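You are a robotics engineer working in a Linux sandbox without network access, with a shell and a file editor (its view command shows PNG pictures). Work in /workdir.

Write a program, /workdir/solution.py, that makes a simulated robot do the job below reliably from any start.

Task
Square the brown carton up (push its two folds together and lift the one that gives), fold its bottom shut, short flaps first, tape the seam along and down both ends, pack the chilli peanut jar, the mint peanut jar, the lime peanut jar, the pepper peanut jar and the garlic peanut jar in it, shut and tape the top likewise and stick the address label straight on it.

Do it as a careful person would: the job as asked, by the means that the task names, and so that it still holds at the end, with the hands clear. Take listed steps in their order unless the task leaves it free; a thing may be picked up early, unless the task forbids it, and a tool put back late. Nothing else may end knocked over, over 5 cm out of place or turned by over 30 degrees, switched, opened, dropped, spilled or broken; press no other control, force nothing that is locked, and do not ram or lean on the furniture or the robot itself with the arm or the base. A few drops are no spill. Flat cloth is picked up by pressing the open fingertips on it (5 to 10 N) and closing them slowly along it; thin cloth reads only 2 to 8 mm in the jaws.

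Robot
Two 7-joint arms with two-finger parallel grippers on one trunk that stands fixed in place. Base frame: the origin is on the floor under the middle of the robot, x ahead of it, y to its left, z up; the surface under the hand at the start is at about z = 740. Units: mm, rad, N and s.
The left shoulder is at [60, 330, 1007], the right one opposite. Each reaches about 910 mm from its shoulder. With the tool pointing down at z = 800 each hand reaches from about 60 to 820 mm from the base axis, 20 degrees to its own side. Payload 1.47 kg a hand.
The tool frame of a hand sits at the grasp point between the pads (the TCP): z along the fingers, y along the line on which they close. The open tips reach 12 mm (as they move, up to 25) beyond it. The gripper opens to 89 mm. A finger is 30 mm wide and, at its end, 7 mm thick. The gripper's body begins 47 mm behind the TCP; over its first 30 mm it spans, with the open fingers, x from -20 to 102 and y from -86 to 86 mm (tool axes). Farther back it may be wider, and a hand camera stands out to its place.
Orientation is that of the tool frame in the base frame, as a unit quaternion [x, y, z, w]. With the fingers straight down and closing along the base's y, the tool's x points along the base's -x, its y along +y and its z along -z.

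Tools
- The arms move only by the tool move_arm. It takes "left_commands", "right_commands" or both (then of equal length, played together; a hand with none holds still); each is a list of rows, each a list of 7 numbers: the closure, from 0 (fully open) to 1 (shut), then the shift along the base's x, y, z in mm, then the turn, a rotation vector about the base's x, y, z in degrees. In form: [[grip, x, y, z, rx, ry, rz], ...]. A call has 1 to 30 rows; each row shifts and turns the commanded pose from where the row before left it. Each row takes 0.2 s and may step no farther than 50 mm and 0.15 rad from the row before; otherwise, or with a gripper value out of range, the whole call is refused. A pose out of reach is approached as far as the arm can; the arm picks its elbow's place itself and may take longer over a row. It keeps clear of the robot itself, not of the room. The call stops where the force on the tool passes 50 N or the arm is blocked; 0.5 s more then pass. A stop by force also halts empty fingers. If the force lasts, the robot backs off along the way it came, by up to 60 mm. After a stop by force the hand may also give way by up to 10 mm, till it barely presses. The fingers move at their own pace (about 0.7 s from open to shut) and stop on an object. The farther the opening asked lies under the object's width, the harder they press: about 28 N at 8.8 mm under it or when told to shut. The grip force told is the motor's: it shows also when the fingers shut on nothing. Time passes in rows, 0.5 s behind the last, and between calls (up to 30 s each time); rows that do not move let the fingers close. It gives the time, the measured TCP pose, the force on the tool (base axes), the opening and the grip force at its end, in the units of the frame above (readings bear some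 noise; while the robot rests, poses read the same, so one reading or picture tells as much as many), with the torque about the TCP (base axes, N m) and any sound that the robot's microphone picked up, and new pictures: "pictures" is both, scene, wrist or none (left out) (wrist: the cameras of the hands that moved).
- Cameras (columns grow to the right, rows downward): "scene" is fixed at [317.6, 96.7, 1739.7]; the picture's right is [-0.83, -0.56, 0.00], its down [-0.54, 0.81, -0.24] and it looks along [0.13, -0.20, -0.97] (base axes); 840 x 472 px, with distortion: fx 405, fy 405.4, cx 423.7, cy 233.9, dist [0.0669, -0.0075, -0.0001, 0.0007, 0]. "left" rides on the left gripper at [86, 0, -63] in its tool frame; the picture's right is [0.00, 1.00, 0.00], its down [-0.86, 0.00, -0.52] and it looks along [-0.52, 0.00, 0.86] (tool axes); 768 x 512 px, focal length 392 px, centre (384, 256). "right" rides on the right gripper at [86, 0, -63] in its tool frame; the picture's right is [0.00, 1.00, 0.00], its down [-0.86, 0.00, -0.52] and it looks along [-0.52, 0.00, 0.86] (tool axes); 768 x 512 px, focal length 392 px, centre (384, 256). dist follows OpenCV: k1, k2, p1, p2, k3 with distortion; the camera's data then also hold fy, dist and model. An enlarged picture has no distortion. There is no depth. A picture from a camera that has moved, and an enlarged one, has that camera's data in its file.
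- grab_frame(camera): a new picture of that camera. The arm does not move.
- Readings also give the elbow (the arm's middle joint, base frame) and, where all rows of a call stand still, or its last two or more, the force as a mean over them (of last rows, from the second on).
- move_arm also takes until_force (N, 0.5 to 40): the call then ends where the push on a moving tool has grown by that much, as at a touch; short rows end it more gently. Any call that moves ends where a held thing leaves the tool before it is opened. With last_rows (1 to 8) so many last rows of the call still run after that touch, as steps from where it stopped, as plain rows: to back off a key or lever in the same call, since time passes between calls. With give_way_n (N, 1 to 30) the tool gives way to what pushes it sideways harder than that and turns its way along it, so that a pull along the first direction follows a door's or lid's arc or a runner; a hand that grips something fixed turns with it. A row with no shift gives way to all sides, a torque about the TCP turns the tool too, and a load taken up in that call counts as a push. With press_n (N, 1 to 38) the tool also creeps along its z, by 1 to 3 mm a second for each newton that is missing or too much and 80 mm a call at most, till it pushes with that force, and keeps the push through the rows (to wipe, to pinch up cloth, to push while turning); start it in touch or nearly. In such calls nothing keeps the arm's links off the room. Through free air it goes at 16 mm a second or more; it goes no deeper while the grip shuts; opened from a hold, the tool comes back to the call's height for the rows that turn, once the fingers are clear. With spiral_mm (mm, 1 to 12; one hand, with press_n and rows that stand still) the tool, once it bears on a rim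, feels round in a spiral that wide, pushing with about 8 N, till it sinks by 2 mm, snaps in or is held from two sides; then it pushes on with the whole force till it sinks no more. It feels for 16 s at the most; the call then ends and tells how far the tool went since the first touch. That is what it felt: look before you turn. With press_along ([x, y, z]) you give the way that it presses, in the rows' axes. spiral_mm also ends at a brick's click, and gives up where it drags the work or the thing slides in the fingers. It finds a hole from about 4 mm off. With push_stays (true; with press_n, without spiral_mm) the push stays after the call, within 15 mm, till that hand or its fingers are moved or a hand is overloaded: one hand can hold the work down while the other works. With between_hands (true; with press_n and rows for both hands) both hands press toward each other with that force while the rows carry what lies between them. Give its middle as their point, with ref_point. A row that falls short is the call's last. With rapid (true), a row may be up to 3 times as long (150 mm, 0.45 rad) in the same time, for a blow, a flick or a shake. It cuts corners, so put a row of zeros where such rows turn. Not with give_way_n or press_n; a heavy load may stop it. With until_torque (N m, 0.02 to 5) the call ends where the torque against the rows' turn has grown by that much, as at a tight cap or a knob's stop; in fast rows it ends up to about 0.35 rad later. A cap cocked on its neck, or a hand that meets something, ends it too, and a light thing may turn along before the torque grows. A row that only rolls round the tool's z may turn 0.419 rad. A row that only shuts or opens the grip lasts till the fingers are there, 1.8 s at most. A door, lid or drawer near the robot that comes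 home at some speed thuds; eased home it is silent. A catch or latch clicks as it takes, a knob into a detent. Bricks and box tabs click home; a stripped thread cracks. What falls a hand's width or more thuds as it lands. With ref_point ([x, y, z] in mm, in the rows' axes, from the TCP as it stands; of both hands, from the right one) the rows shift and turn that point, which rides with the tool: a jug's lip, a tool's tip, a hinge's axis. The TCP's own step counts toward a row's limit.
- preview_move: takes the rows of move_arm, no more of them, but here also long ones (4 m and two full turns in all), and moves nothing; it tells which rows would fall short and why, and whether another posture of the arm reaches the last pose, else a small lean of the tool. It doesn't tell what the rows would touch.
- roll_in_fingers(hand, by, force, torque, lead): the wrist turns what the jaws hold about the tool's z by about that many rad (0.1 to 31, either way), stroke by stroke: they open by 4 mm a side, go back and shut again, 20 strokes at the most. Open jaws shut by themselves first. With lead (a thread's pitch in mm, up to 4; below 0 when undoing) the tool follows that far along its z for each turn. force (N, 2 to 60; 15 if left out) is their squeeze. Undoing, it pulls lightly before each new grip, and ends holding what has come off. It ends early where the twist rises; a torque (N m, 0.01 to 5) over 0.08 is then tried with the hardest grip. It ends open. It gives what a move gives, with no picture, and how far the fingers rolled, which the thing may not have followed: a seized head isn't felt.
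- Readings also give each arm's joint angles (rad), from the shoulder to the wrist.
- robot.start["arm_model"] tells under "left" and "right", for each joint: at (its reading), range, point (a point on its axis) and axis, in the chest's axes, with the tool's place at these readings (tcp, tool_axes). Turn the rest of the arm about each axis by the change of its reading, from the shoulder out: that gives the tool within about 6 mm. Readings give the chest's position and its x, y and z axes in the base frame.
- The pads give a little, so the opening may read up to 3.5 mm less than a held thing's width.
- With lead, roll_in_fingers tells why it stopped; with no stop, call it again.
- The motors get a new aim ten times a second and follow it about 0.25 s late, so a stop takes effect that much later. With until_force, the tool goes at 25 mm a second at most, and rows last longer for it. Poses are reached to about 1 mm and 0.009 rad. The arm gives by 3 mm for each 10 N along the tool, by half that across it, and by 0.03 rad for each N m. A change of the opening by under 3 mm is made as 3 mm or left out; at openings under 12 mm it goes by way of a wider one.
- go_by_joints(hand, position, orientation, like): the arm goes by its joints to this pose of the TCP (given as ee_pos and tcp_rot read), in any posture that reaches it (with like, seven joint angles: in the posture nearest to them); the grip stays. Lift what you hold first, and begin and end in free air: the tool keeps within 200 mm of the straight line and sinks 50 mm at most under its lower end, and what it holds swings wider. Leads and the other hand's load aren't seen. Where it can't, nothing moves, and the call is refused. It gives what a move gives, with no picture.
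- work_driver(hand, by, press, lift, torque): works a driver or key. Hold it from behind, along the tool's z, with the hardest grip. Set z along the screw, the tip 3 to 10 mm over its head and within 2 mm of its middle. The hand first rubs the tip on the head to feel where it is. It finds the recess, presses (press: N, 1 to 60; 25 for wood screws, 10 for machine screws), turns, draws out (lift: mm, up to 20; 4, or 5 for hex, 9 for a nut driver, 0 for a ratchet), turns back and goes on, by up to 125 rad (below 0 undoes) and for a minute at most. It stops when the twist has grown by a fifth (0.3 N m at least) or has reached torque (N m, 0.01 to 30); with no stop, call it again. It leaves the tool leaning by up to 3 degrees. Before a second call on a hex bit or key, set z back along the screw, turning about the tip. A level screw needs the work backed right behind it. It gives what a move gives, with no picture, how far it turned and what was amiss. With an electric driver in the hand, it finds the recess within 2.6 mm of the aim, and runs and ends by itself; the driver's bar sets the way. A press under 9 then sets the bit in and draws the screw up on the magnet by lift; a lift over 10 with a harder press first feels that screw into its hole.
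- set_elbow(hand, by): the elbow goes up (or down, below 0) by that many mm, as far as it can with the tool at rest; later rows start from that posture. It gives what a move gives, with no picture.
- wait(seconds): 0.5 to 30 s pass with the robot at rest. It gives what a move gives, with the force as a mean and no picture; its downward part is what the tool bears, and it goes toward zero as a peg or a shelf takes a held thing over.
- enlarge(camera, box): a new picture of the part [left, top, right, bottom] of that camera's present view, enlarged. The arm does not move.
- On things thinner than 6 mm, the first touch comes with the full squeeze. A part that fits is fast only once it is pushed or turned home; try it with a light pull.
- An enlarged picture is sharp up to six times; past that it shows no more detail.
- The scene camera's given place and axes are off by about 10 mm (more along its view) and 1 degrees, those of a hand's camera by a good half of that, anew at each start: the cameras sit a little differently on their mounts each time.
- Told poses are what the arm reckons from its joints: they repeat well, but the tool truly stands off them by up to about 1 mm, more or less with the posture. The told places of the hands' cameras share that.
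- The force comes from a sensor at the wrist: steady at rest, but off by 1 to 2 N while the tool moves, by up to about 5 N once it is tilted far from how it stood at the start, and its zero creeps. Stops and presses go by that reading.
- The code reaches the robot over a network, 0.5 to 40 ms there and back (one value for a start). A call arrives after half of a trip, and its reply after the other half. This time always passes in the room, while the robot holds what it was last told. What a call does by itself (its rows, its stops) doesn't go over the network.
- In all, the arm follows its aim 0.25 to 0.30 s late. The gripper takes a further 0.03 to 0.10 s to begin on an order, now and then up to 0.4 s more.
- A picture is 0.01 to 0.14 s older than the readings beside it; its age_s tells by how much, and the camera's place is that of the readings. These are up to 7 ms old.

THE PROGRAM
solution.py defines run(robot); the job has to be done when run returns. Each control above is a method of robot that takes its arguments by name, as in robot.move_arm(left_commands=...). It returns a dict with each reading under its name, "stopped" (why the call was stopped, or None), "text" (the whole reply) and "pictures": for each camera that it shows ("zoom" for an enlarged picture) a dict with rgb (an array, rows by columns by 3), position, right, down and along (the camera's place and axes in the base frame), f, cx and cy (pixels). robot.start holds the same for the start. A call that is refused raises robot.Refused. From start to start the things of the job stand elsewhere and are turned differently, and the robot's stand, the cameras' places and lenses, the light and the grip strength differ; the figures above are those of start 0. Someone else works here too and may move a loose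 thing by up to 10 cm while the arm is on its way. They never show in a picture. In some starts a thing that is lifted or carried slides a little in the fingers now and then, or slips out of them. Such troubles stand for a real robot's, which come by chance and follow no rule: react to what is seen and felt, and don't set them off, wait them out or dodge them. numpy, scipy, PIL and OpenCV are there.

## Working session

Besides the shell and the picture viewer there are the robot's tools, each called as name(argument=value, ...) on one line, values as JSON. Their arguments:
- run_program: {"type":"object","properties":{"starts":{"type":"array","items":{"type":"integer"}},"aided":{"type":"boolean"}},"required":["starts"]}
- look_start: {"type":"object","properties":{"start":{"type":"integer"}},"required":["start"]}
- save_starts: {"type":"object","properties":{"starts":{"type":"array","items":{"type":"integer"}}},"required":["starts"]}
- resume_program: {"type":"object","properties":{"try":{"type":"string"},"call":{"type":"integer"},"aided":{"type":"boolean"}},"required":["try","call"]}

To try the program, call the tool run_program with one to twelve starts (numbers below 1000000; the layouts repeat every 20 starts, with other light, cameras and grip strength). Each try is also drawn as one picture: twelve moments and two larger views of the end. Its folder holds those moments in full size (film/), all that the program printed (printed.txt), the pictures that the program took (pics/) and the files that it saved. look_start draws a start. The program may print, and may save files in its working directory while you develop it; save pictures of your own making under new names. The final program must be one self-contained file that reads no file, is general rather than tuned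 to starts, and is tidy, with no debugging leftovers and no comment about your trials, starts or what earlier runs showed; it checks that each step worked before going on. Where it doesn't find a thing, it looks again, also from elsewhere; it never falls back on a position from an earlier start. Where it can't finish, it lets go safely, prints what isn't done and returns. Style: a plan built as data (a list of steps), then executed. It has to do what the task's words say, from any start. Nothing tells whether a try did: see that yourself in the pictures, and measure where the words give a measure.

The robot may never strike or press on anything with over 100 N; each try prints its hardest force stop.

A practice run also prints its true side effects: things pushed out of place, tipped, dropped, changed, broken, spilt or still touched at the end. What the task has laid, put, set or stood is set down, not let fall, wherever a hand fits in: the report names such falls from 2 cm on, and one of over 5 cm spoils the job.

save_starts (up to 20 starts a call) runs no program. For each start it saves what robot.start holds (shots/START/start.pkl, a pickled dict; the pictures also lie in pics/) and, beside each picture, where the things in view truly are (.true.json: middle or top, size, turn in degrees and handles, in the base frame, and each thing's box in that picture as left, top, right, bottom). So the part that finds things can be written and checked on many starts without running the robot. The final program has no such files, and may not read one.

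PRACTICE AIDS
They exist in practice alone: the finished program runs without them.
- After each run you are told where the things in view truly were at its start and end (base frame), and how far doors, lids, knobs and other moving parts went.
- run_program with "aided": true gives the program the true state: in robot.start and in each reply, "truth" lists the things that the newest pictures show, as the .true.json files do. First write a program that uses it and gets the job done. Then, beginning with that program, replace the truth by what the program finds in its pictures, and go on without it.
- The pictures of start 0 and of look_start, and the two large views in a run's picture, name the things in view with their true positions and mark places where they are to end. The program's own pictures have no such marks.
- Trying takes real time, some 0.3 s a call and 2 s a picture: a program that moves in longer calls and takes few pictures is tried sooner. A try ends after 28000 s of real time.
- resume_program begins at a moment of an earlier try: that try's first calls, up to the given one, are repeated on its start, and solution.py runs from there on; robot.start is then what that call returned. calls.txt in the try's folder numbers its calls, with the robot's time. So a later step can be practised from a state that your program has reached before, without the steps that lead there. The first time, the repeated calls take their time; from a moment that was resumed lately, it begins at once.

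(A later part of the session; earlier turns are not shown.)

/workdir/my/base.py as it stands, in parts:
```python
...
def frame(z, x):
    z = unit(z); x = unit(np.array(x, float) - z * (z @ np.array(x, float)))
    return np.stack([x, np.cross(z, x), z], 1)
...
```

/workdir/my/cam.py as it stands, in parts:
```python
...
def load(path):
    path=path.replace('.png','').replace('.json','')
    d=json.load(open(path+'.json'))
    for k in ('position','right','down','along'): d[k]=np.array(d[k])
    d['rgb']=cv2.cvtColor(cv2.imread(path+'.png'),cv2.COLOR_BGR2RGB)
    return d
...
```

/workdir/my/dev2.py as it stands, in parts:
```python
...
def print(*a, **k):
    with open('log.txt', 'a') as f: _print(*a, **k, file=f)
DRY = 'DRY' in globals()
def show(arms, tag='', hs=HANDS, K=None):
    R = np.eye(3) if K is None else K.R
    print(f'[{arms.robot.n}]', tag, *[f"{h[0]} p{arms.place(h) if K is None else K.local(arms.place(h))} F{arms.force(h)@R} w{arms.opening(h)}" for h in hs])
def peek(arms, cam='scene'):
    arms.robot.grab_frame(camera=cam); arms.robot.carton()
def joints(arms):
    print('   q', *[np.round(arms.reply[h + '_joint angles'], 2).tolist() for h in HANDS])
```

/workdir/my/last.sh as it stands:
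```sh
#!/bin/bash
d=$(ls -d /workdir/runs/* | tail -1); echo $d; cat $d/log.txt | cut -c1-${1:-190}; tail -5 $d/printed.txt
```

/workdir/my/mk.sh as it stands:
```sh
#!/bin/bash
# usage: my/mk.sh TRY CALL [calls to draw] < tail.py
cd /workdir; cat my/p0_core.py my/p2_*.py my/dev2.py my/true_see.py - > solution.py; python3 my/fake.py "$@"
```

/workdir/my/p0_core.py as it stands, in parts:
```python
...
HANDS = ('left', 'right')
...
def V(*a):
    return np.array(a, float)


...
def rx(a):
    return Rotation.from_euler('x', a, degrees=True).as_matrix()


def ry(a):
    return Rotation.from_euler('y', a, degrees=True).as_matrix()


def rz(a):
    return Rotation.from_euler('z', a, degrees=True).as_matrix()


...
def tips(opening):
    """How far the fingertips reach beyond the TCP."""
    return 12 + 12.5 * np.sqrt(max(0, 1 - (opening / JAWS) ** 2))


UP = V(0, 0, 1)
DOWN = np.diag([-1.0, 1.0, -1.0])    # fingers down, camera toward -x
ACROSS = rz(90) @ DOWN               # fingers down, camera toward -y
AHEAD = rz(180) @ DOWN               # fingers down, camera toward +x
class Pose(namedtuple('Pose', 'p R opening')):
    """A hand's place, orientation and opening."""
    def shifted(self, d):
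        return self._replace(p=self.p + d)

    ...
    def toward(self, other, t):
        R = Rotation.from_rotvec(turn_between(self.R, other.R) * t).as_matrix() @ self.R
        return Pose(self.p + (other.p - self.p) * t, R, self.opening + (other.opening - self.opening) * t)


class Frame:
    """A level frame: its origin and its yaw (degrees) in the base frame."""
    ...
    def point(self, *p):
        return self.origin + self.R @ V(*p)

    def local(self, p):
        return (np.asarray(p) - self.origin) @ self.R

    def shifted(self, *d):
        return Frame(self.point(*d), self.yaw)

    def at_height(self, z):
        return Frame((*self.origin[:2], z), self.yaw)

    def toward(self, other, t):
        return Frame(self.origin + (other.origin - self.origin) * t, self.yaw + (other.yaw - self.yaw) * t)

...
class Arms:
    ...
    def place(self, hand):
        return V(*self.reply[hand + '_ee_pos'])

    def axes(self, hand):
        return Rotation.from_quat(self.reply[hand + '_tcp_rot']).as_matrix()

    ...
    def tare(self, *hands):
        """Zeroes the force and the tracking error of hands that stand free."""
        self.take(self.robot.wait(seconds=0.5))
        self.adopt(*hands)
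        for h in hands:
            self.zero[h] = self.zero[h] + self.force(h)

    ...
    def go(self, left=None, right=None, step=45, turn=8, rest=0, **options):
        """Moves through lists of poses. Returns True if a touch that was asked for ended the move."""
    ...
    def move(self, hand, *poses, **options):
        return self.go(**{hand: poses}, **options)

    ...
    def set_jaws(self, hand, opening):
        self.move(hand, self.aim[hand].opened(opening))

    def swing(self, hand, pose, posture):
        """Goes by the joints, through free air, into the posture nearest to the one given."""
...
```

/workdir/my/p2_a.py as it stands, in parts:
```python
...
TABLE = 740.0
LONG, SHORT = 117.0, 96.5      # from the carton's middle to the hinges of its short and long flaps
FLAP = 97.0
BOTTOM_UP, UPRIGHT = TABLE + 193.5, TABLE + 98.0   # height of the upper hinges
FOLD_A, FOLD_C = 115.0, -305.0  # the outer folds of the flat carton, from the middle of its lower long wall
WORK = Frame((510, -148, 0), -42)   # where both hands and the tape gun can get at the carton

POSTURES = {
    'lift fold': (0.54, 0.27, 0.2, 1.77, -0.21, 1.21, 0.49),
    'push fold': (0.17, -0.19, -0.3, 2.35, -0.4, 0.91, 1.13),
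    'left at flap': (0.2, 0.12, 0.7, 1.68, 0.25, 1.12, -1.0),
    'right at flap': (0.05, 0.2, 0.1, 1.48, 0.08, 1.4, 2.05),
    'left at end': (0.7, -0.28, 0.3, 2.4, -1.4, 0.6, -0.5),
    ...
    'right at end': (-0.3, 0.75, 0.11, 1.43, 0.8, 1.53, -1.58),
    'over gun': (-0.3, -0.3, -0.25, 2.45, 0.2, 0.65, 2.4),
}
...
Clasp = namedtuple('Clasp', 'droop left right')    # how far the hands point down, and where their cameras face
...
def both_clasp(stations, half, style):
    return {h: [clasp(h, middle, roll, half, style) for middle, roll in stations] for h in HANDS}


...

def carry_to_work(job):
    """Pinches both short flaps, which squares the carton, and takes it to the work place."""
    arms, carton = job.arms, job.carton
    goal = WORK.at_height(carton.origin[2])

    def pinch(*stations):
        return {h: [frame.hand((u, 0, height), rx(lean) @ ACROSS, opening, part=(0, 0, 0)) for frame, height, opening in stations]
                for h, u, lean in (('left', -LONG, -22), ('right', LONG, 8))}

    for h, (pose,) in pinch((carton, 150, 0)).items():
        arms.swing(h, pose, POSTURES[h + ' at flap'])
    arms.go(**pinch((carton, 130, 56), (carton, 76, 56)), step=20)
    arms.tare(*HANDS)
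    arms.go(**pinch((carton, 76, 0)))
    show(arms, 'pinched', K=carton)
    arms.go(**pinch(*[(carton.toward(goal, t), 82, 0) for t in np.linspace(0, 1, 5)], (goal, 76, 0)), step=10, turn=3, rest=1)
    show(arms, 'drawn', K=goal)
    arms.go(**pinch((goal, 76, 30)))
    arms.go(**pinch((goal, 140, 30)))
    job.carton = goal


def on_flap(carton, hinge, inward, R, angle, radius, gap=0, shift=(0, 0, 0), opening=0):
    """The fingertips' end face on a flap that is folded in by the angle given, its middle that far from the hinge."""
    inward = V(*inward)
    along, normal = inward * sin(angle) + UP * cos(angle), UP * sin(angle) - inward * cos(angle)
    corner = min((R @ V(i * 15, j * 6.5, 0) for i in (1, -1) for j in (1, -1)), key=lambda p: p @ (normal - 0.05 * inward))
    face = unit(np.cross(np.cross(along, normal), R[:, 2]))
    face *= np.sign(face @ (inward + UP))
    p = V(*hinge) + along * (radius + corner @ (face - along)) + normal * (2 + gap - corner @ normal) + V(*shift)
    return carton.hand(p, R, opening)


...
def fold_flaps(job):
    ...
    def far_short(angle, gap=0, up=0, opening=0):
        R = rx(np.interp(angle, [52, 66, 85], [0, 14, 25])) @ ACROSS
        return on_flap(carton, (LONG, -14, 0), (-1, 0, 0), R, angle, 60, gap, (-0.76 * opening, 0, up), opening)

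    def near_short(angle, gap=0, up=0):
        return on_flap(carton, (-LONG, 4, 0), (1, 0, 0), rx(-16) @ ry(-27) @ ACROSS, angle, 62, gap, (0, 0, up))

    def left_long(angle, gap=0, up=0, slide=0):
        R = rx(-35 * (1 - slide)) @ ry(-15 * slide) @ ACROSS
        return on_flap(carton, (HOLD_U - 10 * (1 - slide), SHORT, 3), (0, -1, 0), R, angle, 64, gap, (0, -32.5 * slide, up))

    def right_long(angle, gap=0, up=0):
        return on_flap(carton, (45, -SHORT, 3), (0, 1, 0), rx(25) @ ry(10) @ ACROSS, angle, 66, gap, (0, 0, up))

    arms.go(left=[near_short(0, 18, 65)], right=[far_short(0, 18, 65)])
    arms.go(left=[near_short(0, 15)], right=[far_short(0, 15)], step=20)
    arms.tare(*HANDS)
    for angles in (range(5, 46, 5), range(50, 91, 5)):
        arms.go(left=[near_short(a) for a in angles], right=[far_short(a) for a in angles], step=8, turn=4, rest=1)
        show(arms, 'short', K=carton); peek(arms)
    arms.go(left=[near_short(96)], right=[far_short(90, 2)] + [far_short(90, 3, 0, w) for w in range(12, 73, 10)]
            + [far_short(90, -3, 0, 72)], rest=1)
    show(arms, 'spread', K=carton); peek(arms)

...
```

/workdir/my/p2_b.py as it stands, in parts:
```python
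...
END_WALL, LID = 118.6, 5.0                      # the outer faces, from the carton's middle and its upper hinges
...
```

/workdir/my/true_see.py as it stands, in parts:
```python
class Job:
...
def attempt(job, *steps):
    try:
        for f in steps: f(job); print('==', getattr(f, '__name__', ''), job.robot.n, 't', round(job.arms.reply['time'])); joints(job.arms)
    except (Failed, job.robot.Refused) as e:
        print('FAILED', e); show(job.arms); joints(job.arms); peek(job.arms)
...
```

View /workdir/shots/15/pics/000_left.png

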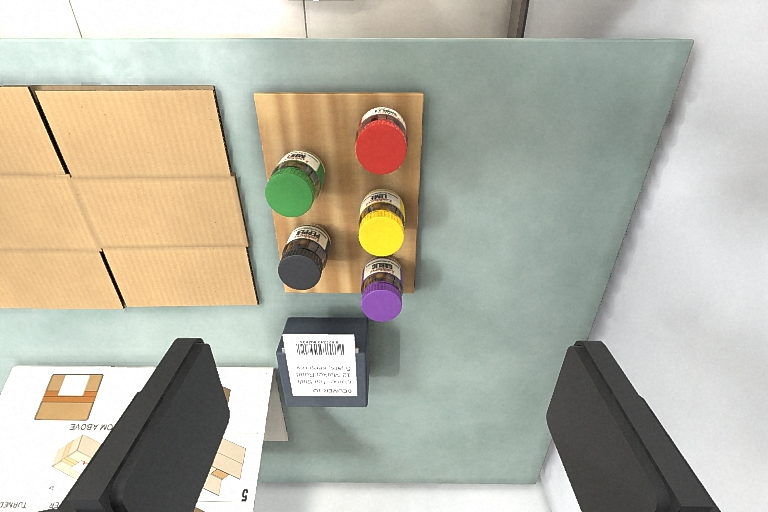

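```bash
cd /workdir; python3 - <<'EOF'
s=open('/workdir/my/p2_a.py').read()
a=s.index('def carry_to_work'); b=s.index('def on_flap')
s=s[:a]+'''def carry_carton(job, place):
    """Pinches both short flaps, which squares the carton, and takes it to the place given."""
    arms, carton = job.arms, job.carton
    goal = place.at_height(carton.origin[2])

    def pinch(*stations):
        return {h: [frame.hand((u, 0, height), rx(lean) @ ACROSS, opening, part=(0, 0, 0)) for frame, height, opening in stations]
                for h, u, lean in (('left', -LONG, -22), ('right', LONG, 8))}

    for h, (pose,) in pinch((carton, 150, 0)).items():
        arms.swing(h, pose, POSTURES[h + ' at flap'])
    arms.go(**pinch((carton, 130, 56), (carton, 76, 56)), step=20)
    arms.tare(*HANDS)
    arms.go(**pinch((carton, 76, 0)))
    show(arms, 'pinched', K=carton)
    arms.go(**pinch(*[(carton.toward(goal, t), 82, 0) for t in np.linspace(0, 1, 5)], (goal, 76, 0)), step=10, turn=3, rest=1)
    show(arms, 'drawn', K=goal)
    arms.go(**pinch((goal, 76, 30)))
    arms.go(**pinch((goal, 140, 30)))
    job.carton = goal


'''+s[b:]
s=s.replace("# where both hands and the tape gun can get at the carton\n","# where both hands and the tape gun can get at the carton\nPACK = Frame((435, -140, 0), -70)   # where the left hand reaches both it and the jars\n")
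s=s.replace("    'over gun':","    'over jars': (0.6, 0.0, 0.1, 2.1, 0.0, 1.0, 0.0),\n    'over gun':")
open('/workdir/my/p2_a.py','w').write(s)
EOF
cat >> my/p2_c.py <<'EOF'


JAR_RADIUS, JAR_HEIGHT, JAR_GRIP = 26.0, 76.0, 64.0     # the TCP holds a jar this far over its foot
FLOOR = TABLE + 8
# Each jar's place in the carton: u, v, where the hand's camera faces (all in the carton's axes) and the hand's lean.
SLOTS = {
    'chilli': (61, 4, 154, -11),
    'mint': (-15, 2, -1, -4),
    'lime': (-74, 8, 0, -15),
    'pepper': (18, 52, -89, -14),
    'garlic': (28, -51, 86, -14),
}
FACINGS = range(-195, 106, 15)     # where the left hand's camera can face


def upright_hand(p, facing, lean, opening):
    return Pose(V(*p), rz(facing + 180) @ ry(lean) @ DOWN, opening)


def hand_outline(opening):
    """Points on the fingers, the gripper's body and its camera, in the tool's axes."""
    y, z = opening / 2, tips(opening)
    boxes = [((-15, 15), (s * y, s * (y + 12)), (z - 45, z)) for s in (1, -1)]
    boxes += [((-15, 15), (-y - 42, y + 42), (-70, -30)), ((-25, 25), (-52, 52), (-130, -47)),
              ((75, 110), (-20, 20), (-100, -58)), ((-55, -28), (-20, 20), (-120, -82))]
    return np.vstack([np.stack(np.meshgrid(*[np.linspace(a, b, 5) for a, b in box]), -1).reshape(-1, 3) for box in boxes])


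def best_facing(job, name, lean, wanted):
    """The way to face at a jar that keeps the hand clear of the other jars and the carton."""
    outline = hand_outline(74)

    def merit(facing):
        pose = upright_hand(job.jars[name] + JAR_GRIP * UP, facing, lean, 74)
        points = pose.p + outline @ pose.R.T
        gaps = [(np.abs(job.carton.local(points)) - (LONG + 4, SHORT + 4, FLAP + 6)).max(1).min() - 5]
        for other, foot in job.jars.items():
            if other != name:
                d = points - foot
                gaps.append(np.maximum(np.hypot(d[:, 0], d[:, 1]) - JAR_RADIUS, d[:, 2] - JAR_HEIGHT).min())
        return min(*gaps, 14) - 0.02 * abs(facing - wanted)

    return max(FACINGS, key=merit)


def pack_jar(job, name):
    arms, carton = job.arms, job.carton
    u, v, facing, lean = SLOTS[name]
    facing += carton.yaw
    taking = best_facing(job, name, lean, facing)
    foot, slot, over = job.jars[name], carton.at_height(FLOOR).point(u, v, 0), UPRIGHT + FLAP + 20
    print('jar', name, foot, taking, facing)

    def hand(p, z, facing, opening):
        return upright_hand((*p[:2], z + JAR_GRIP), facing, lean, opening)

    def between(a, b, opening):
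        return [hand(a[0] + (b[0] - a[0]) * t, over, a[1] + (b[1] - a[1]) * t, opening) for t in np.linspace(0, 1, 5)]

    arms.move('left', *between((arms.aim['left'].p, job.facing), (foot, taking), 74)[1:], hand(foot, foot[2] + 60, taking, 74))
    arms.tare('left')
    arms.move('left', hand(foot, foot[2], taking, 74), step=12, rest=1)
    arms.set_jaws('left', 0)
    show(arms, 'gripped', ['left'])
    arms.holds['left'] = name + ' jar'
    arms.move('left', hand(foot, foot[2] + 20, taking, 0), step=8, rest=2)
    show(arms, 'lifted', ['left'])
    arms.move('left', *between((foot, taking), (slot, facing), 0), step=30, turn=7)
    arms.tare('left')
    arms.move('left', hand(slot, FLOOR + 14, facing, 0), step=15, rest=2)
    show(arms, 'low', ['left']); joints(arms); peek(arms)
    touched = arms.move('left', hand(slot, FLOOR - 6, facing, 0), step=3, until_force=3)
    show(arms, 'touch %s' % touched, ['left'])
    arms.holds['left'] = None
    arms.set_jaws('left', 61)
    arms.move('left', hand(slot, FLOOR + 45, facing, 61), step=10)
    arms.move('left', hand(slot, over, facing, 61), step=25)
    job.facing = facing
    del job.jars[name]


def pack_jars(job):
    arms = job.arms
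    arms.move('right', arms.aim['right'].shifted(V(0, -120, 60)))
    job.facing = 15
    arms.swing('left', upright_hand((440, 80, 1040), job.facing, 0, 0), POSTURES['over jars'])
    for name in SLOTS:
        pack_jar(job, name)
EOF
cat >> my/true_see.py <<'EOF'
def true_jars(job, start=15):
    d = json.load(open(f'/workdir/shots/{start}/pics/000_left.true.json')) if DRY else None
    if DRY: T = {t['name']: t for t in d['things']}; job.jars = {n: V(*T[n + ' peanut jar']['centre'][:2], 750) for n in SLOTS}
    else: job.jars = {n: V(x, y, 750) for n, (x, y) in zip(SLOTS, ((373,166),(419,74),(465,166),(511,74),(557,166)))}
EOF
tail -5 runs/048_start15/calls.txt
my/mk.sh 048_start15 159 <<EOF
def run(robot):
    job=Job(robot); job.carton=Frame((471,-218,UPRIGHT),-70); true_jars(job)
    attempt(job, lambda j: carry_carton(j, PACK), pack_jars, lambda j: carry_carton(j, WORK))
EOF
cat /tmp/dry/log.txt | grep -E "swing| q |jar|=="
```

```text
158 309.5 s move_arm
159 310.7 s move_arm
160 310.7 s grab_frame
161 310.7 s grab_frame
162 310.8 s grab_frame
call 1 swing left: far from like [0.24, 0.6, 0.72, 1.32, -0.02, 1.48, -1.9]; line -45
call 2 swing right: far from like [-0.03, -0.17, 0.02, 2.2, 0.06, 0.98, 2.74]
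call 10 swing left: far from like [0.53, -0.08, 0.05, 1.92, 0.0, 1.3, 0.84]
call 13: left jars -32.0 link 8 row 4
call 14: left jars -35.0 link 8 row 0
call 15: left jars -31.0 link 8 row 0
call 26: left jars -32.0 link 8 row 4
call 27: left jars -37.0 link 8 row 0
call 28: left jars -30.0 link 8 row 0
call 40: left jars -33.0 link 8 row 4
call 41: left jars -38.0 link 8 row 0
call 42: left jars -32.0 link 8 row 0
call 53: left jars -33.0 link 8 row 4
call 54: left jars -38.0 link 8 row 0
call 55: left jars -31.0 link 8 row 0
call 78 swing left: far from like [0.06, 0.26, 0.69, 1.73, 0.18, 1.39, -2.09]
call 79 swing right: far from like [0.05, -0.27, 0.12, 2.3, 0.07, 0.98, 2.92]
dry ok 85 calls 147 s {'left': array([ 0.1,  0.3,  0.6,  1.8,  0.2,  1.2, -1.7]), 'right': array([0. , 0.2, 0.1, 1.8, 0.1, 1. , 2.4])}
   swing left [0.24, 0.6, 0.72, 1.32, -0.02, 1.48, -1.9] (0.2, 0.12, 0.7, 1.68, 0.25, 1.12, -1.0)
   swing right [-0.03, -0.17, 0.02, 2.2, 0.06, 0.98, 2.74] (0.05, 0.2, 0.1, 1.48, 0.08, 1.4, 2.05)
== <lambda> 8 t 13
   q [-0.02, 0.29, 0.79, 1.75, 0.14, 1.36, -2.07] [0.05, -0.27, 0.12, 2.32, 0.07, 0.95, 2.92]
   swing left [0.53, -0.08, 0.05, 1.92, 0.0, 1.3, 0.84] (0.6, 0.0, 0.1, 2.1, 0.0, 1.0, 0.0)
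jar chilli [373. 166. 750.] 90 84
   q [0.66, 0.72, 0.3, 1.5, -0.08, 0.81, 2.38] [-0.06, -0.31, -0.06, 2.19, 0.05, 1.14, 2.66]
jar mint [419.  74. 750.] 75 -71
   q [0.55, 0.64, 0.43, 1.61, -0.32, 1.03, -0.15] [-0.06, -0.31, -0.06, 2.19, 0.05, 1.14, 2.66]
jar lime [465. 166. 750.] -45 -70
   q [0.52, 0.61, 0.44, 1.64, -0.35, 1.22, -0.14] [-0.06, -0.31, -0.06, 2.19, 0.05, 1.14, 2.66]
jar pepper [511.  74. 750.] 15 -159
   q [0.46, 0.76, 0.59, 1.52, -0.75, 1.02, -1.45] [-0.06, -0.31, -0.06, 2.19, 0.05, 1.14, 2.66]
jar garlic [557. 166. 750.] 15 16
   q [0.67, 0.73, 0.34, 1.45, 0.01, 1.08, 1.21] [-0.06, -0.31, -0.06, 2.19, 0.05, 1.14, 2.66]
== pack_jars 77 t 133
   q [0.69, 0.63, 0.36, 1.05, 0.02, 1.57, 1.27] [-0.06, -0.31, -0.06, 2.19, 0.05, 1.14, 2.66]
   swing left [0.06, 0.26, 0.69, 1.73, 0.18, 1.39, -2.09] (0.2, 0.12, 0.7, 1.68, 0.25, 1.12, -1.0)
   swing right [0.05, -0.27, 0.12, 2.3, 0.07, 0.98, 2.92] (0.05, 0.2, 0.1, 1.48, 0.08, 1.4, 2.05)
== <lambda> 85 t 147
   q [0.12, 0.28, 0.63, 1.76, 0.24, 1.16, -1.66] [0.04, 0.17, 0.12, 1.83, 0.08, 1.03, 2.43]
```

```bash
cd /workdir; python3 - <<'EOF'
s=open('/workdir/my/p2_a.py').read()
s=s.replace('''        return {h: [frame.hand((u, 0, height), rx(lean) @ ACROSS, opening, part=(0, 0, 0)) for frame, height, opening in stations]
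                for h, u, lean in (('left', -LONG, -22), ('right', LONG, 8))}''','''        return {h: [frame.hand((u, 0, height), R, opening, part=(0, 0, 0)) for frame, height, opening in stations]
                for h, u, R in (('left', -LONG, rx(-22) @ ACROSS), ('right', LONG, rx(8) @ rz(180) @ ACROSS))}''')
s=s.replace("'left at flap': (0.2, 0.12, 0.7, 1.68, 0.25, 1.12, -1.0)","'left at flap': (0.2, 0.3, 0.7, 1.6, 0.2, 1.2, -1.5)")
s=s.replace("'right at flap': (0.05, 0.2, 0.1, 1.48, 0.08, 1.4, 2.05),","'right at flap': (0.05, 0.0, 0.1, 1.9, 0.08, 1.2, -0.7),\n    'right folding': (0.04, 0.17, 0.12, 1.8, 0.08, 1.1, 2.4),")
s=s.replace("    arms.go(left=[near_short(0, 18, 65)], right=[far_short(0, 18, 65)])\n","    arms.swing('right', far_short(0, 18, 100), POSTURES['right folding'])\n    arms.go(left=[near_short(0, 18, 65)], right=[far_short(0, 18, 65)])\n")
s=s.replace("'over jars': (0.6, 0.0, 0.1, 2.1, 0.0, 1.0, 0.0)","'over jars': (0.53, -0.08, 0.05, 1.92, 0.0, 1.3, 0.84)")
open('/workdir/my/p2_a.py','w').write(s)
EOF
my/mk.sh 048_start15 159 <<EOF | grep -v "link 8"
def run(robot):
    job=Job(robot); job.carton=Frame((471,-218,UPRIGHT),-70); true_jars(job)
    attempt(job, lambda j: carry_carton(j, PACK), true_standing, pack_jars, lambda j: carry_carton(j, WORK), true_standing, fold_flaps)
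EOF
cat /tmp/dry/log.txt | grep -E "swing"
```

```text
call 1 swing left: line -45
call 11: left wall 11.0 link 3 row 11
call 16: left wall 11.0 link 3 row 6
dry ok 108 calls 185 s {'left': array([ 0.5,  0.4,  0.3,  2. , -0.3,  0.5, -1.2]), 'right': array([-0.1, -0.3, -0.1,  2.3,  0.5,  1.1,  1.9])}
   swing left [0.25, 0.59, 0.7, 1.32, -0.01, 1.48, -1.91] (0.2, 0.3, 0.7, 1.6, 0.2, 1.2, -1.5)
   swing right [-0.04, -0.17, 0.02, 2.2, 0.07, 0.98, -0.4] (0.05, 0.0, 0.1, 1.9, 0.08, 1.2, -0.7)
   swing left [0.53, -0.08, 0.05, 1.92, 0.0, 1.3, 0.84] (0.53, -0.08, 0.05, 1.92, 0.0, 1.3, 0.84)
   swing left [0.04, 0.27, 0.72, 1.73, 0.17, 1.39, -2.09] (0.2, 0.3, 0.7, 1.6, 0.2, 1.2, -1.5)
   swing right [0.04, -0.27, 0.13, 2.3, 0.07, 0.98, -0.22] (0.05, 0.0, 0.1, 1.9, 0.08, 1.2, -0.7)
   swing right [0.05, 0.26, 0.1, 1.54, -0.03, 1.35, 2.46] (0.04, 0.17, 0.12, 1.8, 0.08, 1.1, 2.4)
```

```bash
cd /workdir; my/mk.sh 048_start15 159 <<EOF | grep -v "link 8"
def back(job):
    job.arms.go(**both_clasp([(Frame((470, -218, TABLE + 270), 20), -30)], END_WALL + 40, Clasp(45, DOWN, AHEAD))); joints(job.arms)
def run(robot):
    job=Job(robot); job.carton=Frame((471,-218,UPRIGHT),-70); true_jars(job)
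    attempt(job, back, lambda j: carry_carton(j, PACK), true_standing, pack_jars, lambda j: carry_carton(j, WORK), true_standing, fold_flaps)
EOF
cat /tmp/dry/log.txt | head -5
```

```text
call 2 swing left: line -4
call 12: left wall 11.0 link 3 row 11
call 17: left wall 11.0 link 3 row 6
dry ok 109 calls 186 s {'left': array([ 0.5,  0.4,  0.3,  2. , -0.3,  0.5, -1.2]), 'right': array([-0.1, -0.3, -0.1,  2.3,  0.5,  1.1,  1.9])}
   q [-0.24, -0.27, 0.82, 2.27, -1.96, -0.29, -0.24] [-0.65, 0.17, 0.14, 1.86, 0.8, 1.57, -1.27]
== back 1 t 2
   q [-0.24, -0.27, 0.82, 2.27, -1.96, -0.29, -0.24] [-0.65, 0.17, 0.14, 1.86, 0.8, 1.57, -1.27]
   swing left [0.25, 0.59, 0.7, 1.32, -0.01, 1.48, -1.91] (0.2, 0.3, 0.7, 1.6, 0.2, 1.2, -1.5)
   swing right [-0.04, -0.17, 0.02, 2.2, 0.07, 0.98, -0.4] (0.05, 0.0, 0.1, 1.9, 0.08, 1.2, -0.7)
```

resume_program(try="048_start15", call=159, aided=true)

```text
start 15: the program ran to its end; ended at 524 s after 114 calls; force stops 0; side effects: carton back top is still touched; carton front top is still touched; picture: runs/049_start15/film.png
truly, at the start (base frame, mm): brown carton middle [475.0, -125.0, 742.0], turned -90.0 degrees; chilli peanut jar middle [373.0, 166.0, 788.0], turned -99.0 degrees; brown carton inside top [430.0, -125.0, 838.0], turned -90.0 degrees; mint peanut jar middle [419.0, 74.0, 788.0], turned -90.0 degrees; lime peanut jar middle [465.0, 166.0, 788.0], turned -81.0 degrees; pepper peanut jar middle [511.0, 74.0, 788.0], turned -99.0 degrees; garlic peanut jar middle [557.0, 166.0, 788.0], turned -90.0 degrees; address label middle [669.0, 85.0, 815.0], turned -90.0 degrees; brown carton left bottom flap middle [380.0, -105.0, 749.0], turned to 0.0 degrees (shut 90.0, open 0.0); brown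 carton front bottom flap middle [376.0, -125.0, 742.0], turned to 0.0 degrees (shut 90.0, open 0.0); brown carton left wall middle [475.0, -105.0, 749.0], turned to 2.0 degrees (shut 90.0, open 0.0); jar board middle [465.0, 120.0, 745.0], turned -90.0 degrees; brown carton back bottom flap middle [376.0, -315.0, 752.0], turned to 0.0 degrees (shut 90.0, open 0.0); brown carton back wall middle [475.0, -315.0, 752.0], turned to 178.0 degrees (shut 90.0, open 0.0); brown carton left top flap middle [570.0, -105.0, 749.0], turned to 0.0 degrees (shut 90.0, open 0.0); brown carton front top flap middle [574.0, -125.0, 742.0], turned to 0.0 degrees (shut 90.0, open 0.0)
truly, at the end (base frame, mm): brown carton middle [430.0, -224.0, 792.0], turned 137.0 degrees; chilli peanut jar middle [541.0, -190.0, 785.0], turned -62.0 degrees; brown carton inside top [496.0, -153.0, 748.0], turned 137.0 degrees; mint peanut jar middle [491.0, -145.0, 783.0], turned 165.0 degrees; lime peanut jar middle [398.0, 96.0, 788.0], turned -84.0 degrees; pepper peanut jar middle [536.0, -117.0, 784.0], turned 100.0 degrees; garlic peanut jar middle [481.0, -208.0, 785.0], turned -61.0 degrees; address label middle [669.0, 85.0, 815.0], turned -90.0 degrees; brown carton right top flap middle [444.0, -103.0, 839.0], turned to 90.0 degrees (shut 90.0, open 0.0); brown carton front top flap middle [463.0, -189.0, 843.0], turned to 90.2 degrees (shut 90.0, open 0.0); brown carton back top flap middle [524.0, -113.0, 843.0], turned to 90.2 degrees (shut 90.0, open 0.0); brown carton right wall middle [408.0, -71.0, 792.0], turned to 88.0 degrees (shut 90.0, open 0.0); brown carton right bottom flap middle [444.0, -103.0, 745.0], turned to 89.8 degrees (shut 90.0, open 0.0); brown carton left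 top flap middle [543.0, -199.0, 839.0], turned to 90.0 degrees (shut 90.0, open 0.0); brown carton back wall middle [557.0, -78.0, 792.0], turned to 92.0 degrees (shut 90.0, open 0.0); brown carton front bottom flap middle [463.0, -189.0, 742.0], turned to 90.0 degrees (shut 90.0, open 0.0)
truly, parts that move: brown carton left bottom flap turns from 90 (shut) to 0 (open) degrees: 0 at the start, 0 to 90 on the way, 89.8 at the end; brown carton front bottom flap turns from 90 (shut) to 0 (open) degrees: 0 at the start, 0 to 90.2 on the way, 90 at the end; brown carton left wall turns from 90 (shut) to 0 (open) degrees: 2 at the start, 2 to 88 on the way, 88 at the end; brown carton back bottom flap turns from 90 (shut) to 0 (open) degrees: 0 at the start, 0 to 90.2 on the way, 90 at the end; brown carton back wall turns from 90 (shut) to 0 (open) degrees: 178 at the start, 92 to 178 on the way, 92 at the end; brown carton left top flap turns from 90 (shut) to 0 (open) degrees: 0 at the start, -0.3 to 90.2 on the way, 90 at the end; brown carton front top flap turns from 90 (shut) to 0 (open) degrees: 0 at the start, -11.2 to 90.3 on the way, 90.2 at the end; brown carton right bottom flap turns from 90 (shut) to 0 (open) degrees: 90 at the start, 89.8 to 90 on the way, 89.8 at the end
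```

```bash
cd /workdir; my/last.sh 170 | grep -v "^   q"
```

```text
/workdir/runs/049_start15
== back 1 t 313
   swing left [0.13, 0.67, 0.92, 1.32, -0.14, 1.49, -1.82] (0.2, 0.3, 0.7, 1.6, 0.2, 1.2, -1.5)
   swing left [0.13, 0.67, 0.92, 1.32, -0.15, 1.49, -1.82] (0.2, 0.3, 0.7, 1.6, 0.2, 1.2, -1.5)
   swing right [-0.08, -0.17, 0.06, 2.2, 0.08, 0.98, -0.41] (0.05, 0.0, 0.1, 1.9, 0.08, 1.2, -0.7)
[7] pinched l p[-117.1    0.1   76.1] F[-0.4  0.6  0.2] w3.6 r p[117.2   0.3  75.8] F[-0.  -0.   0.1] w3.6
[8] drawn l p[-117.3   -0.1   76.3] F[-0.8  0.4  0.6] w3.6 r p[117.    0.3  76.1] F[ 0.4 -0.5 -0.8] w3.6
== <lambda> 10 t 328
   [11] carton [347, -173, 792] yaw 108 tilt 90 in [439, -142, 748]  Lb=90 Rb=90 Bt=1 Ft=1 Lt=-0 Rt=-0 Lw=88 Rw=88
   [12] carton [347, -173, 792] yaw 108 tilt 90 in [439, -142, 748]  Lb=90 Rb=90 Bt=1 Ft=1 Lt=-0 Rt=-0 Lw=88 Rw=88
   [13] carton [347, -173, 792] yaw 108 tilt 90 in [439, -142, 748]  Lb=90 Rb=90 Bt=1 Ft=1 Lt=-0 Rt=-0 Lw=88 Rw=88
   true [ 438. -139.  792.] -72.0 expected [ 435. -140.  838.] -70
== true_standing 13 t 328
   swing left [0.49, -0.08, 0.08, 1.92, 0.01, 1.3, 0.83] (0.53, -0.08, 0.05, 1.92, 0.0, 1.3, 0.84)
jar chilli [373. 166. 750.] 75 82.0
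[19] gripped l p[372.8 165.7 814.4] F[-0.1  0.1  0.1] w51.3
[20] lifted l p[373.2 165.8 834.6] F[ 0.   0.2 -1. ] w51.3
[23] low l p[ 460.  -195.8  825.7] F[ 0.3 -0.2 -0.2] w51.3
   [24] carton [347, -173, 792] yaw 108 tilt 90 in [439, -142, 748]  Bb=90 Fb=90 Lb=90 Bt=1 Ft=1 Lt=-0 Bw=92 Lw=88
   [25 move_arm] stopped in row 7 (left hand): touch
[25] touch True l p[ 459.8 -196.3  811.8] F[ 0.2 -0.6  1.5] w51.3
jar mint [419.  74. 750.] 60 -73.0
[32] gripped l p[418.5  74.4 813.9] F[-0.1  0.3  0.1] w51.3
[33] lifted l p[418.8  73.9 833.8] F[-0.1  0.2 -0.7] w51.3
[36] low l p[ 435.2 -124.1  826.3] F[-0.1 -0.2 -0. ] w51.3
   [37] carton [347, -173, 792] yaw 108 tilt 90 in [439, -142, 748]  Bb=90 Fb=90 Lb=90 Rb=90 Bt=1 Rt=-0 Bw=92 Rw=88
   [38 move_arm] stopped in row 7 (left hand): touch
[38] touch True l p[ 435.1 -124.5  811. ] F[-0.3 -0.4  1.5] w51.3
jar lime [465. 166. 750.] -45 -72.0
[45] gripped l p[465.1 165.6 814.1] F[ 0.  -0.2 -0. ] w0.0
[46] lifted l p[465.4 165.4 834.1] F[-0.2 -0.2 -0.2] w0.0
[49] low l p[422.9 -66.2 826.5] F[ 0.1  0.  -0.1] w0.0
   [50] carton [347, -173, 792] yaw 108 tilt 90 in [439, -142, 748]  Bb=90 Fb=90 Rb=90 Bt=1 Ft=1 Rt=-0 Bw=92 Rw=88
[51] touch False l p[422.7 -66.  805.9] F[0.3 0.1 0.1] w0.0
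jar pepper [511.  74. 750.] 30 -161.0
[58] gripped l p[510.9  73.5 814.2] F[0.1 0.  0.1] w51.6
[59] lifted l p[511.1  74.5 834.3] F[ 0.2  0.1 -1. ] w51.6
[63] low l p[ 492.9 -140.1  825. ] F[ 0.  -0.2 -0.4] w51.6
   [64] carton [347, -173, 792] yaw 108 tilt 90 in [439, -142, 748]  Bb=90 Fb=90 Lb=90 Rb=90 Bt=1 Lt=-0 Bw=92 Lw=88
   [65 move_arm] stopped in row 7 (left hand): touch
[65] touch True l p[ 492.8 -140.2  811.4] F[ 0.  -0.3  1.1] w51.6
jar garlic [557. 166. 750.] 15 14.0
[72] gripped l p[557.5 166.6 814.1] F[-0.   0.1  0.2] w51.6
[73] lifted l p[557.  166.3 833.5] F[-0.2 -0.1 -0.9] w51.6
[76] low l p[ 398.3 -182.   826.1] F[ 0.  -0.  -0.3] w51.6
   [77] carton [347, -173, 792] yaw 108 tilt 90 in [439, -142, 748]  Bb=90 Fb=90 Lb=90 Rb=90 Ft=1 Lt=-0 Bw=92 Lw=88
   [78 move_arm] stopped in row 7 (left hand): touch
[78] touch True l p[ 398.9 -182.6  811.2] F[0.  0.1 0.8] w51.6
== pack_jars 81 t 469
   swing left [-0.24, 0.41, 1.08, 1.7, -0.01, 1.4, -1.99] (0.2, 0.3, 0.7, 1.6, 0.2, 1.2, -1.5)
   swing left [-0.24, 0.41, 1.08, 1.7, -0.01, 1.4, -1.99] (0.2, 0.3, 0.7, 1.6, 0.2, 1.2, -1.5)
   swing right [-0.33, -0.31, 0.47, 2.3, 0.2, 0.99, -0.28] (0.05, 0.0, 0.1, 1.9, 0.08, 1.2, -0.7)
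   swing right [-0.33, -0.31, 0.47, 2.3, 0.2, 0.99, -0.28] (0.05, 0.0, 0.1, 1.9, 0.08, 1.2, -0.7)
[88] pinched l p[-116.6    1.2   75.8] F[-0.2  0.9 -0.1] w3.6 r p[116.9  -0.1  75.8] F[-0.7 -0.6  0.3] w3.6
[89] drawn l p[-116.     0.3   76.1] F[-0.8  2.5 -0.3] w3.6 r p[117.2  -0.2  75.7] F[-0.  -2.4 -0.4] w3.6
== <lambda> 91 t 486
   [92] carton [444, -224, 792] yaw 137 tilt 90 in [510, -153, 748]  Lb=90 Rb=90 Bt=1 Ft=1 Lt=0 Rt=0 Lw=88 Rw=88
   [93] carton [444, -224, 792] yaw 137 tilt 90 in [510, -153, 748]  Lb=90 Rb=90 Bt=1 Ft=1 Lt=0 Rt=0 Lw=88 Rw=88
   [94] carton [444, -224, 792] yaw 137 tilt 90 in [510, -153, 748]  Lb=90 Rb=90 Bt=1 Ft=1 Lt=0 Rt=0 Lw=88 Rw=88
   true [ 486.5 -164.5  792. ] -43.0 expected [ 510. -148.  838.] -42
== true_standing 94 t 486
   swing right [-0.05, 0.16, 0.18, 1.67, -0.03, 1.31, 2.45] (0.04, 0.17, 0.12, 1.8, 0.08, 1.1, 2.4)
[99] short l p[-89.3  11.2  70.5] F[-4.8  1.4  1.6] w0.0 r p[ 79.8 -14.7  74.4] F[ 3.7 -0.8  1.9] w0.0
   [100] carton [439, -217, 792] yaw 136 tilt 90 in [506, -148, 748]  Lb=90 Rb=90 Bt=1 Ft=1 Lt=43 Rt=44 Lw=88 Rw=88
[101] short l p[-67.8  10.7  31.6] F[-2.1 -0.1  3.6] w0.0 r p[ 56.6 -22.   35. ] F[-0.4  2.9  7.8] w0.0
   [102] carton [439, -217, 792] yaw 136 tilt 90 in [506, -148, 748]  Lb=90 Rb=90 Bt=0 Ft=-10 Lt=87 Rt=87 Lw=88 Rw=88
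[103] spread l p[-67.6  10.6  26.4] F[-0.5  0.1  3.4] w0.0 r p[  3.4 -20.1  26.9] F[2.8 2.6 7.3] w72.9
   [104] carton [438, -217, 792] yaw 136 tilt 90 in [506, -148, 748]  Fb=90 Rb=90 Bt=0 Ft=-11 Lt=89 Rt=93 Lw=88 Rw=88
[106] left long l p[-70.9  53.3  43.2] F[0.1 3.1 3.9] w0.0 r p[  1.9 -21.3  25.5] F[0.4 0.8 6.7] w72.9
   [107] carton [434, -223, 792] yaw 138 tilt 90 in [498, -150, 748]  Fb=90 Bt=83 Ft=-9 Lt=90 Rt=90 Bw=92 Lw=88 Rw=88
[109] right long l p[-71.   50.6  34.7] F[-5.4  2.  16.1] w0.0 r p[ 50.  -40.2  39.3] F[0.1 2.8 8.6] w0.0
   [110] carton [430, -224, 792] yaw 137 tilt 90 in [496, -153, 748]  Rb=90 Bt=90 Ft=83 Lt=90 Rt=90 Bw=92 Lw=88 Rw=88
[112] held l p[-68.4   1.8  29.9] F[-8.8  3.6 16.8] w0.0 r p[ 50.  -39.9  34.8] F[0.6 2.4 8.8] w0.0
[113] right off l p[-68.2   1.7  29.9] F[-8.8  3.7 17.3] w0.0 r p[  78.6 -153.   174.2] F[-0.1  0.   0.5] w0.0
   [114] carton [430, -224, 792] yaw 137 tilt 90 in [496, -153, 748]  Fb=90 Rb=90 Bt=90 Ft=90 Lt=90 Rt=90 Bw=92 Rw=88
== fold_flaps 114 t 524
```

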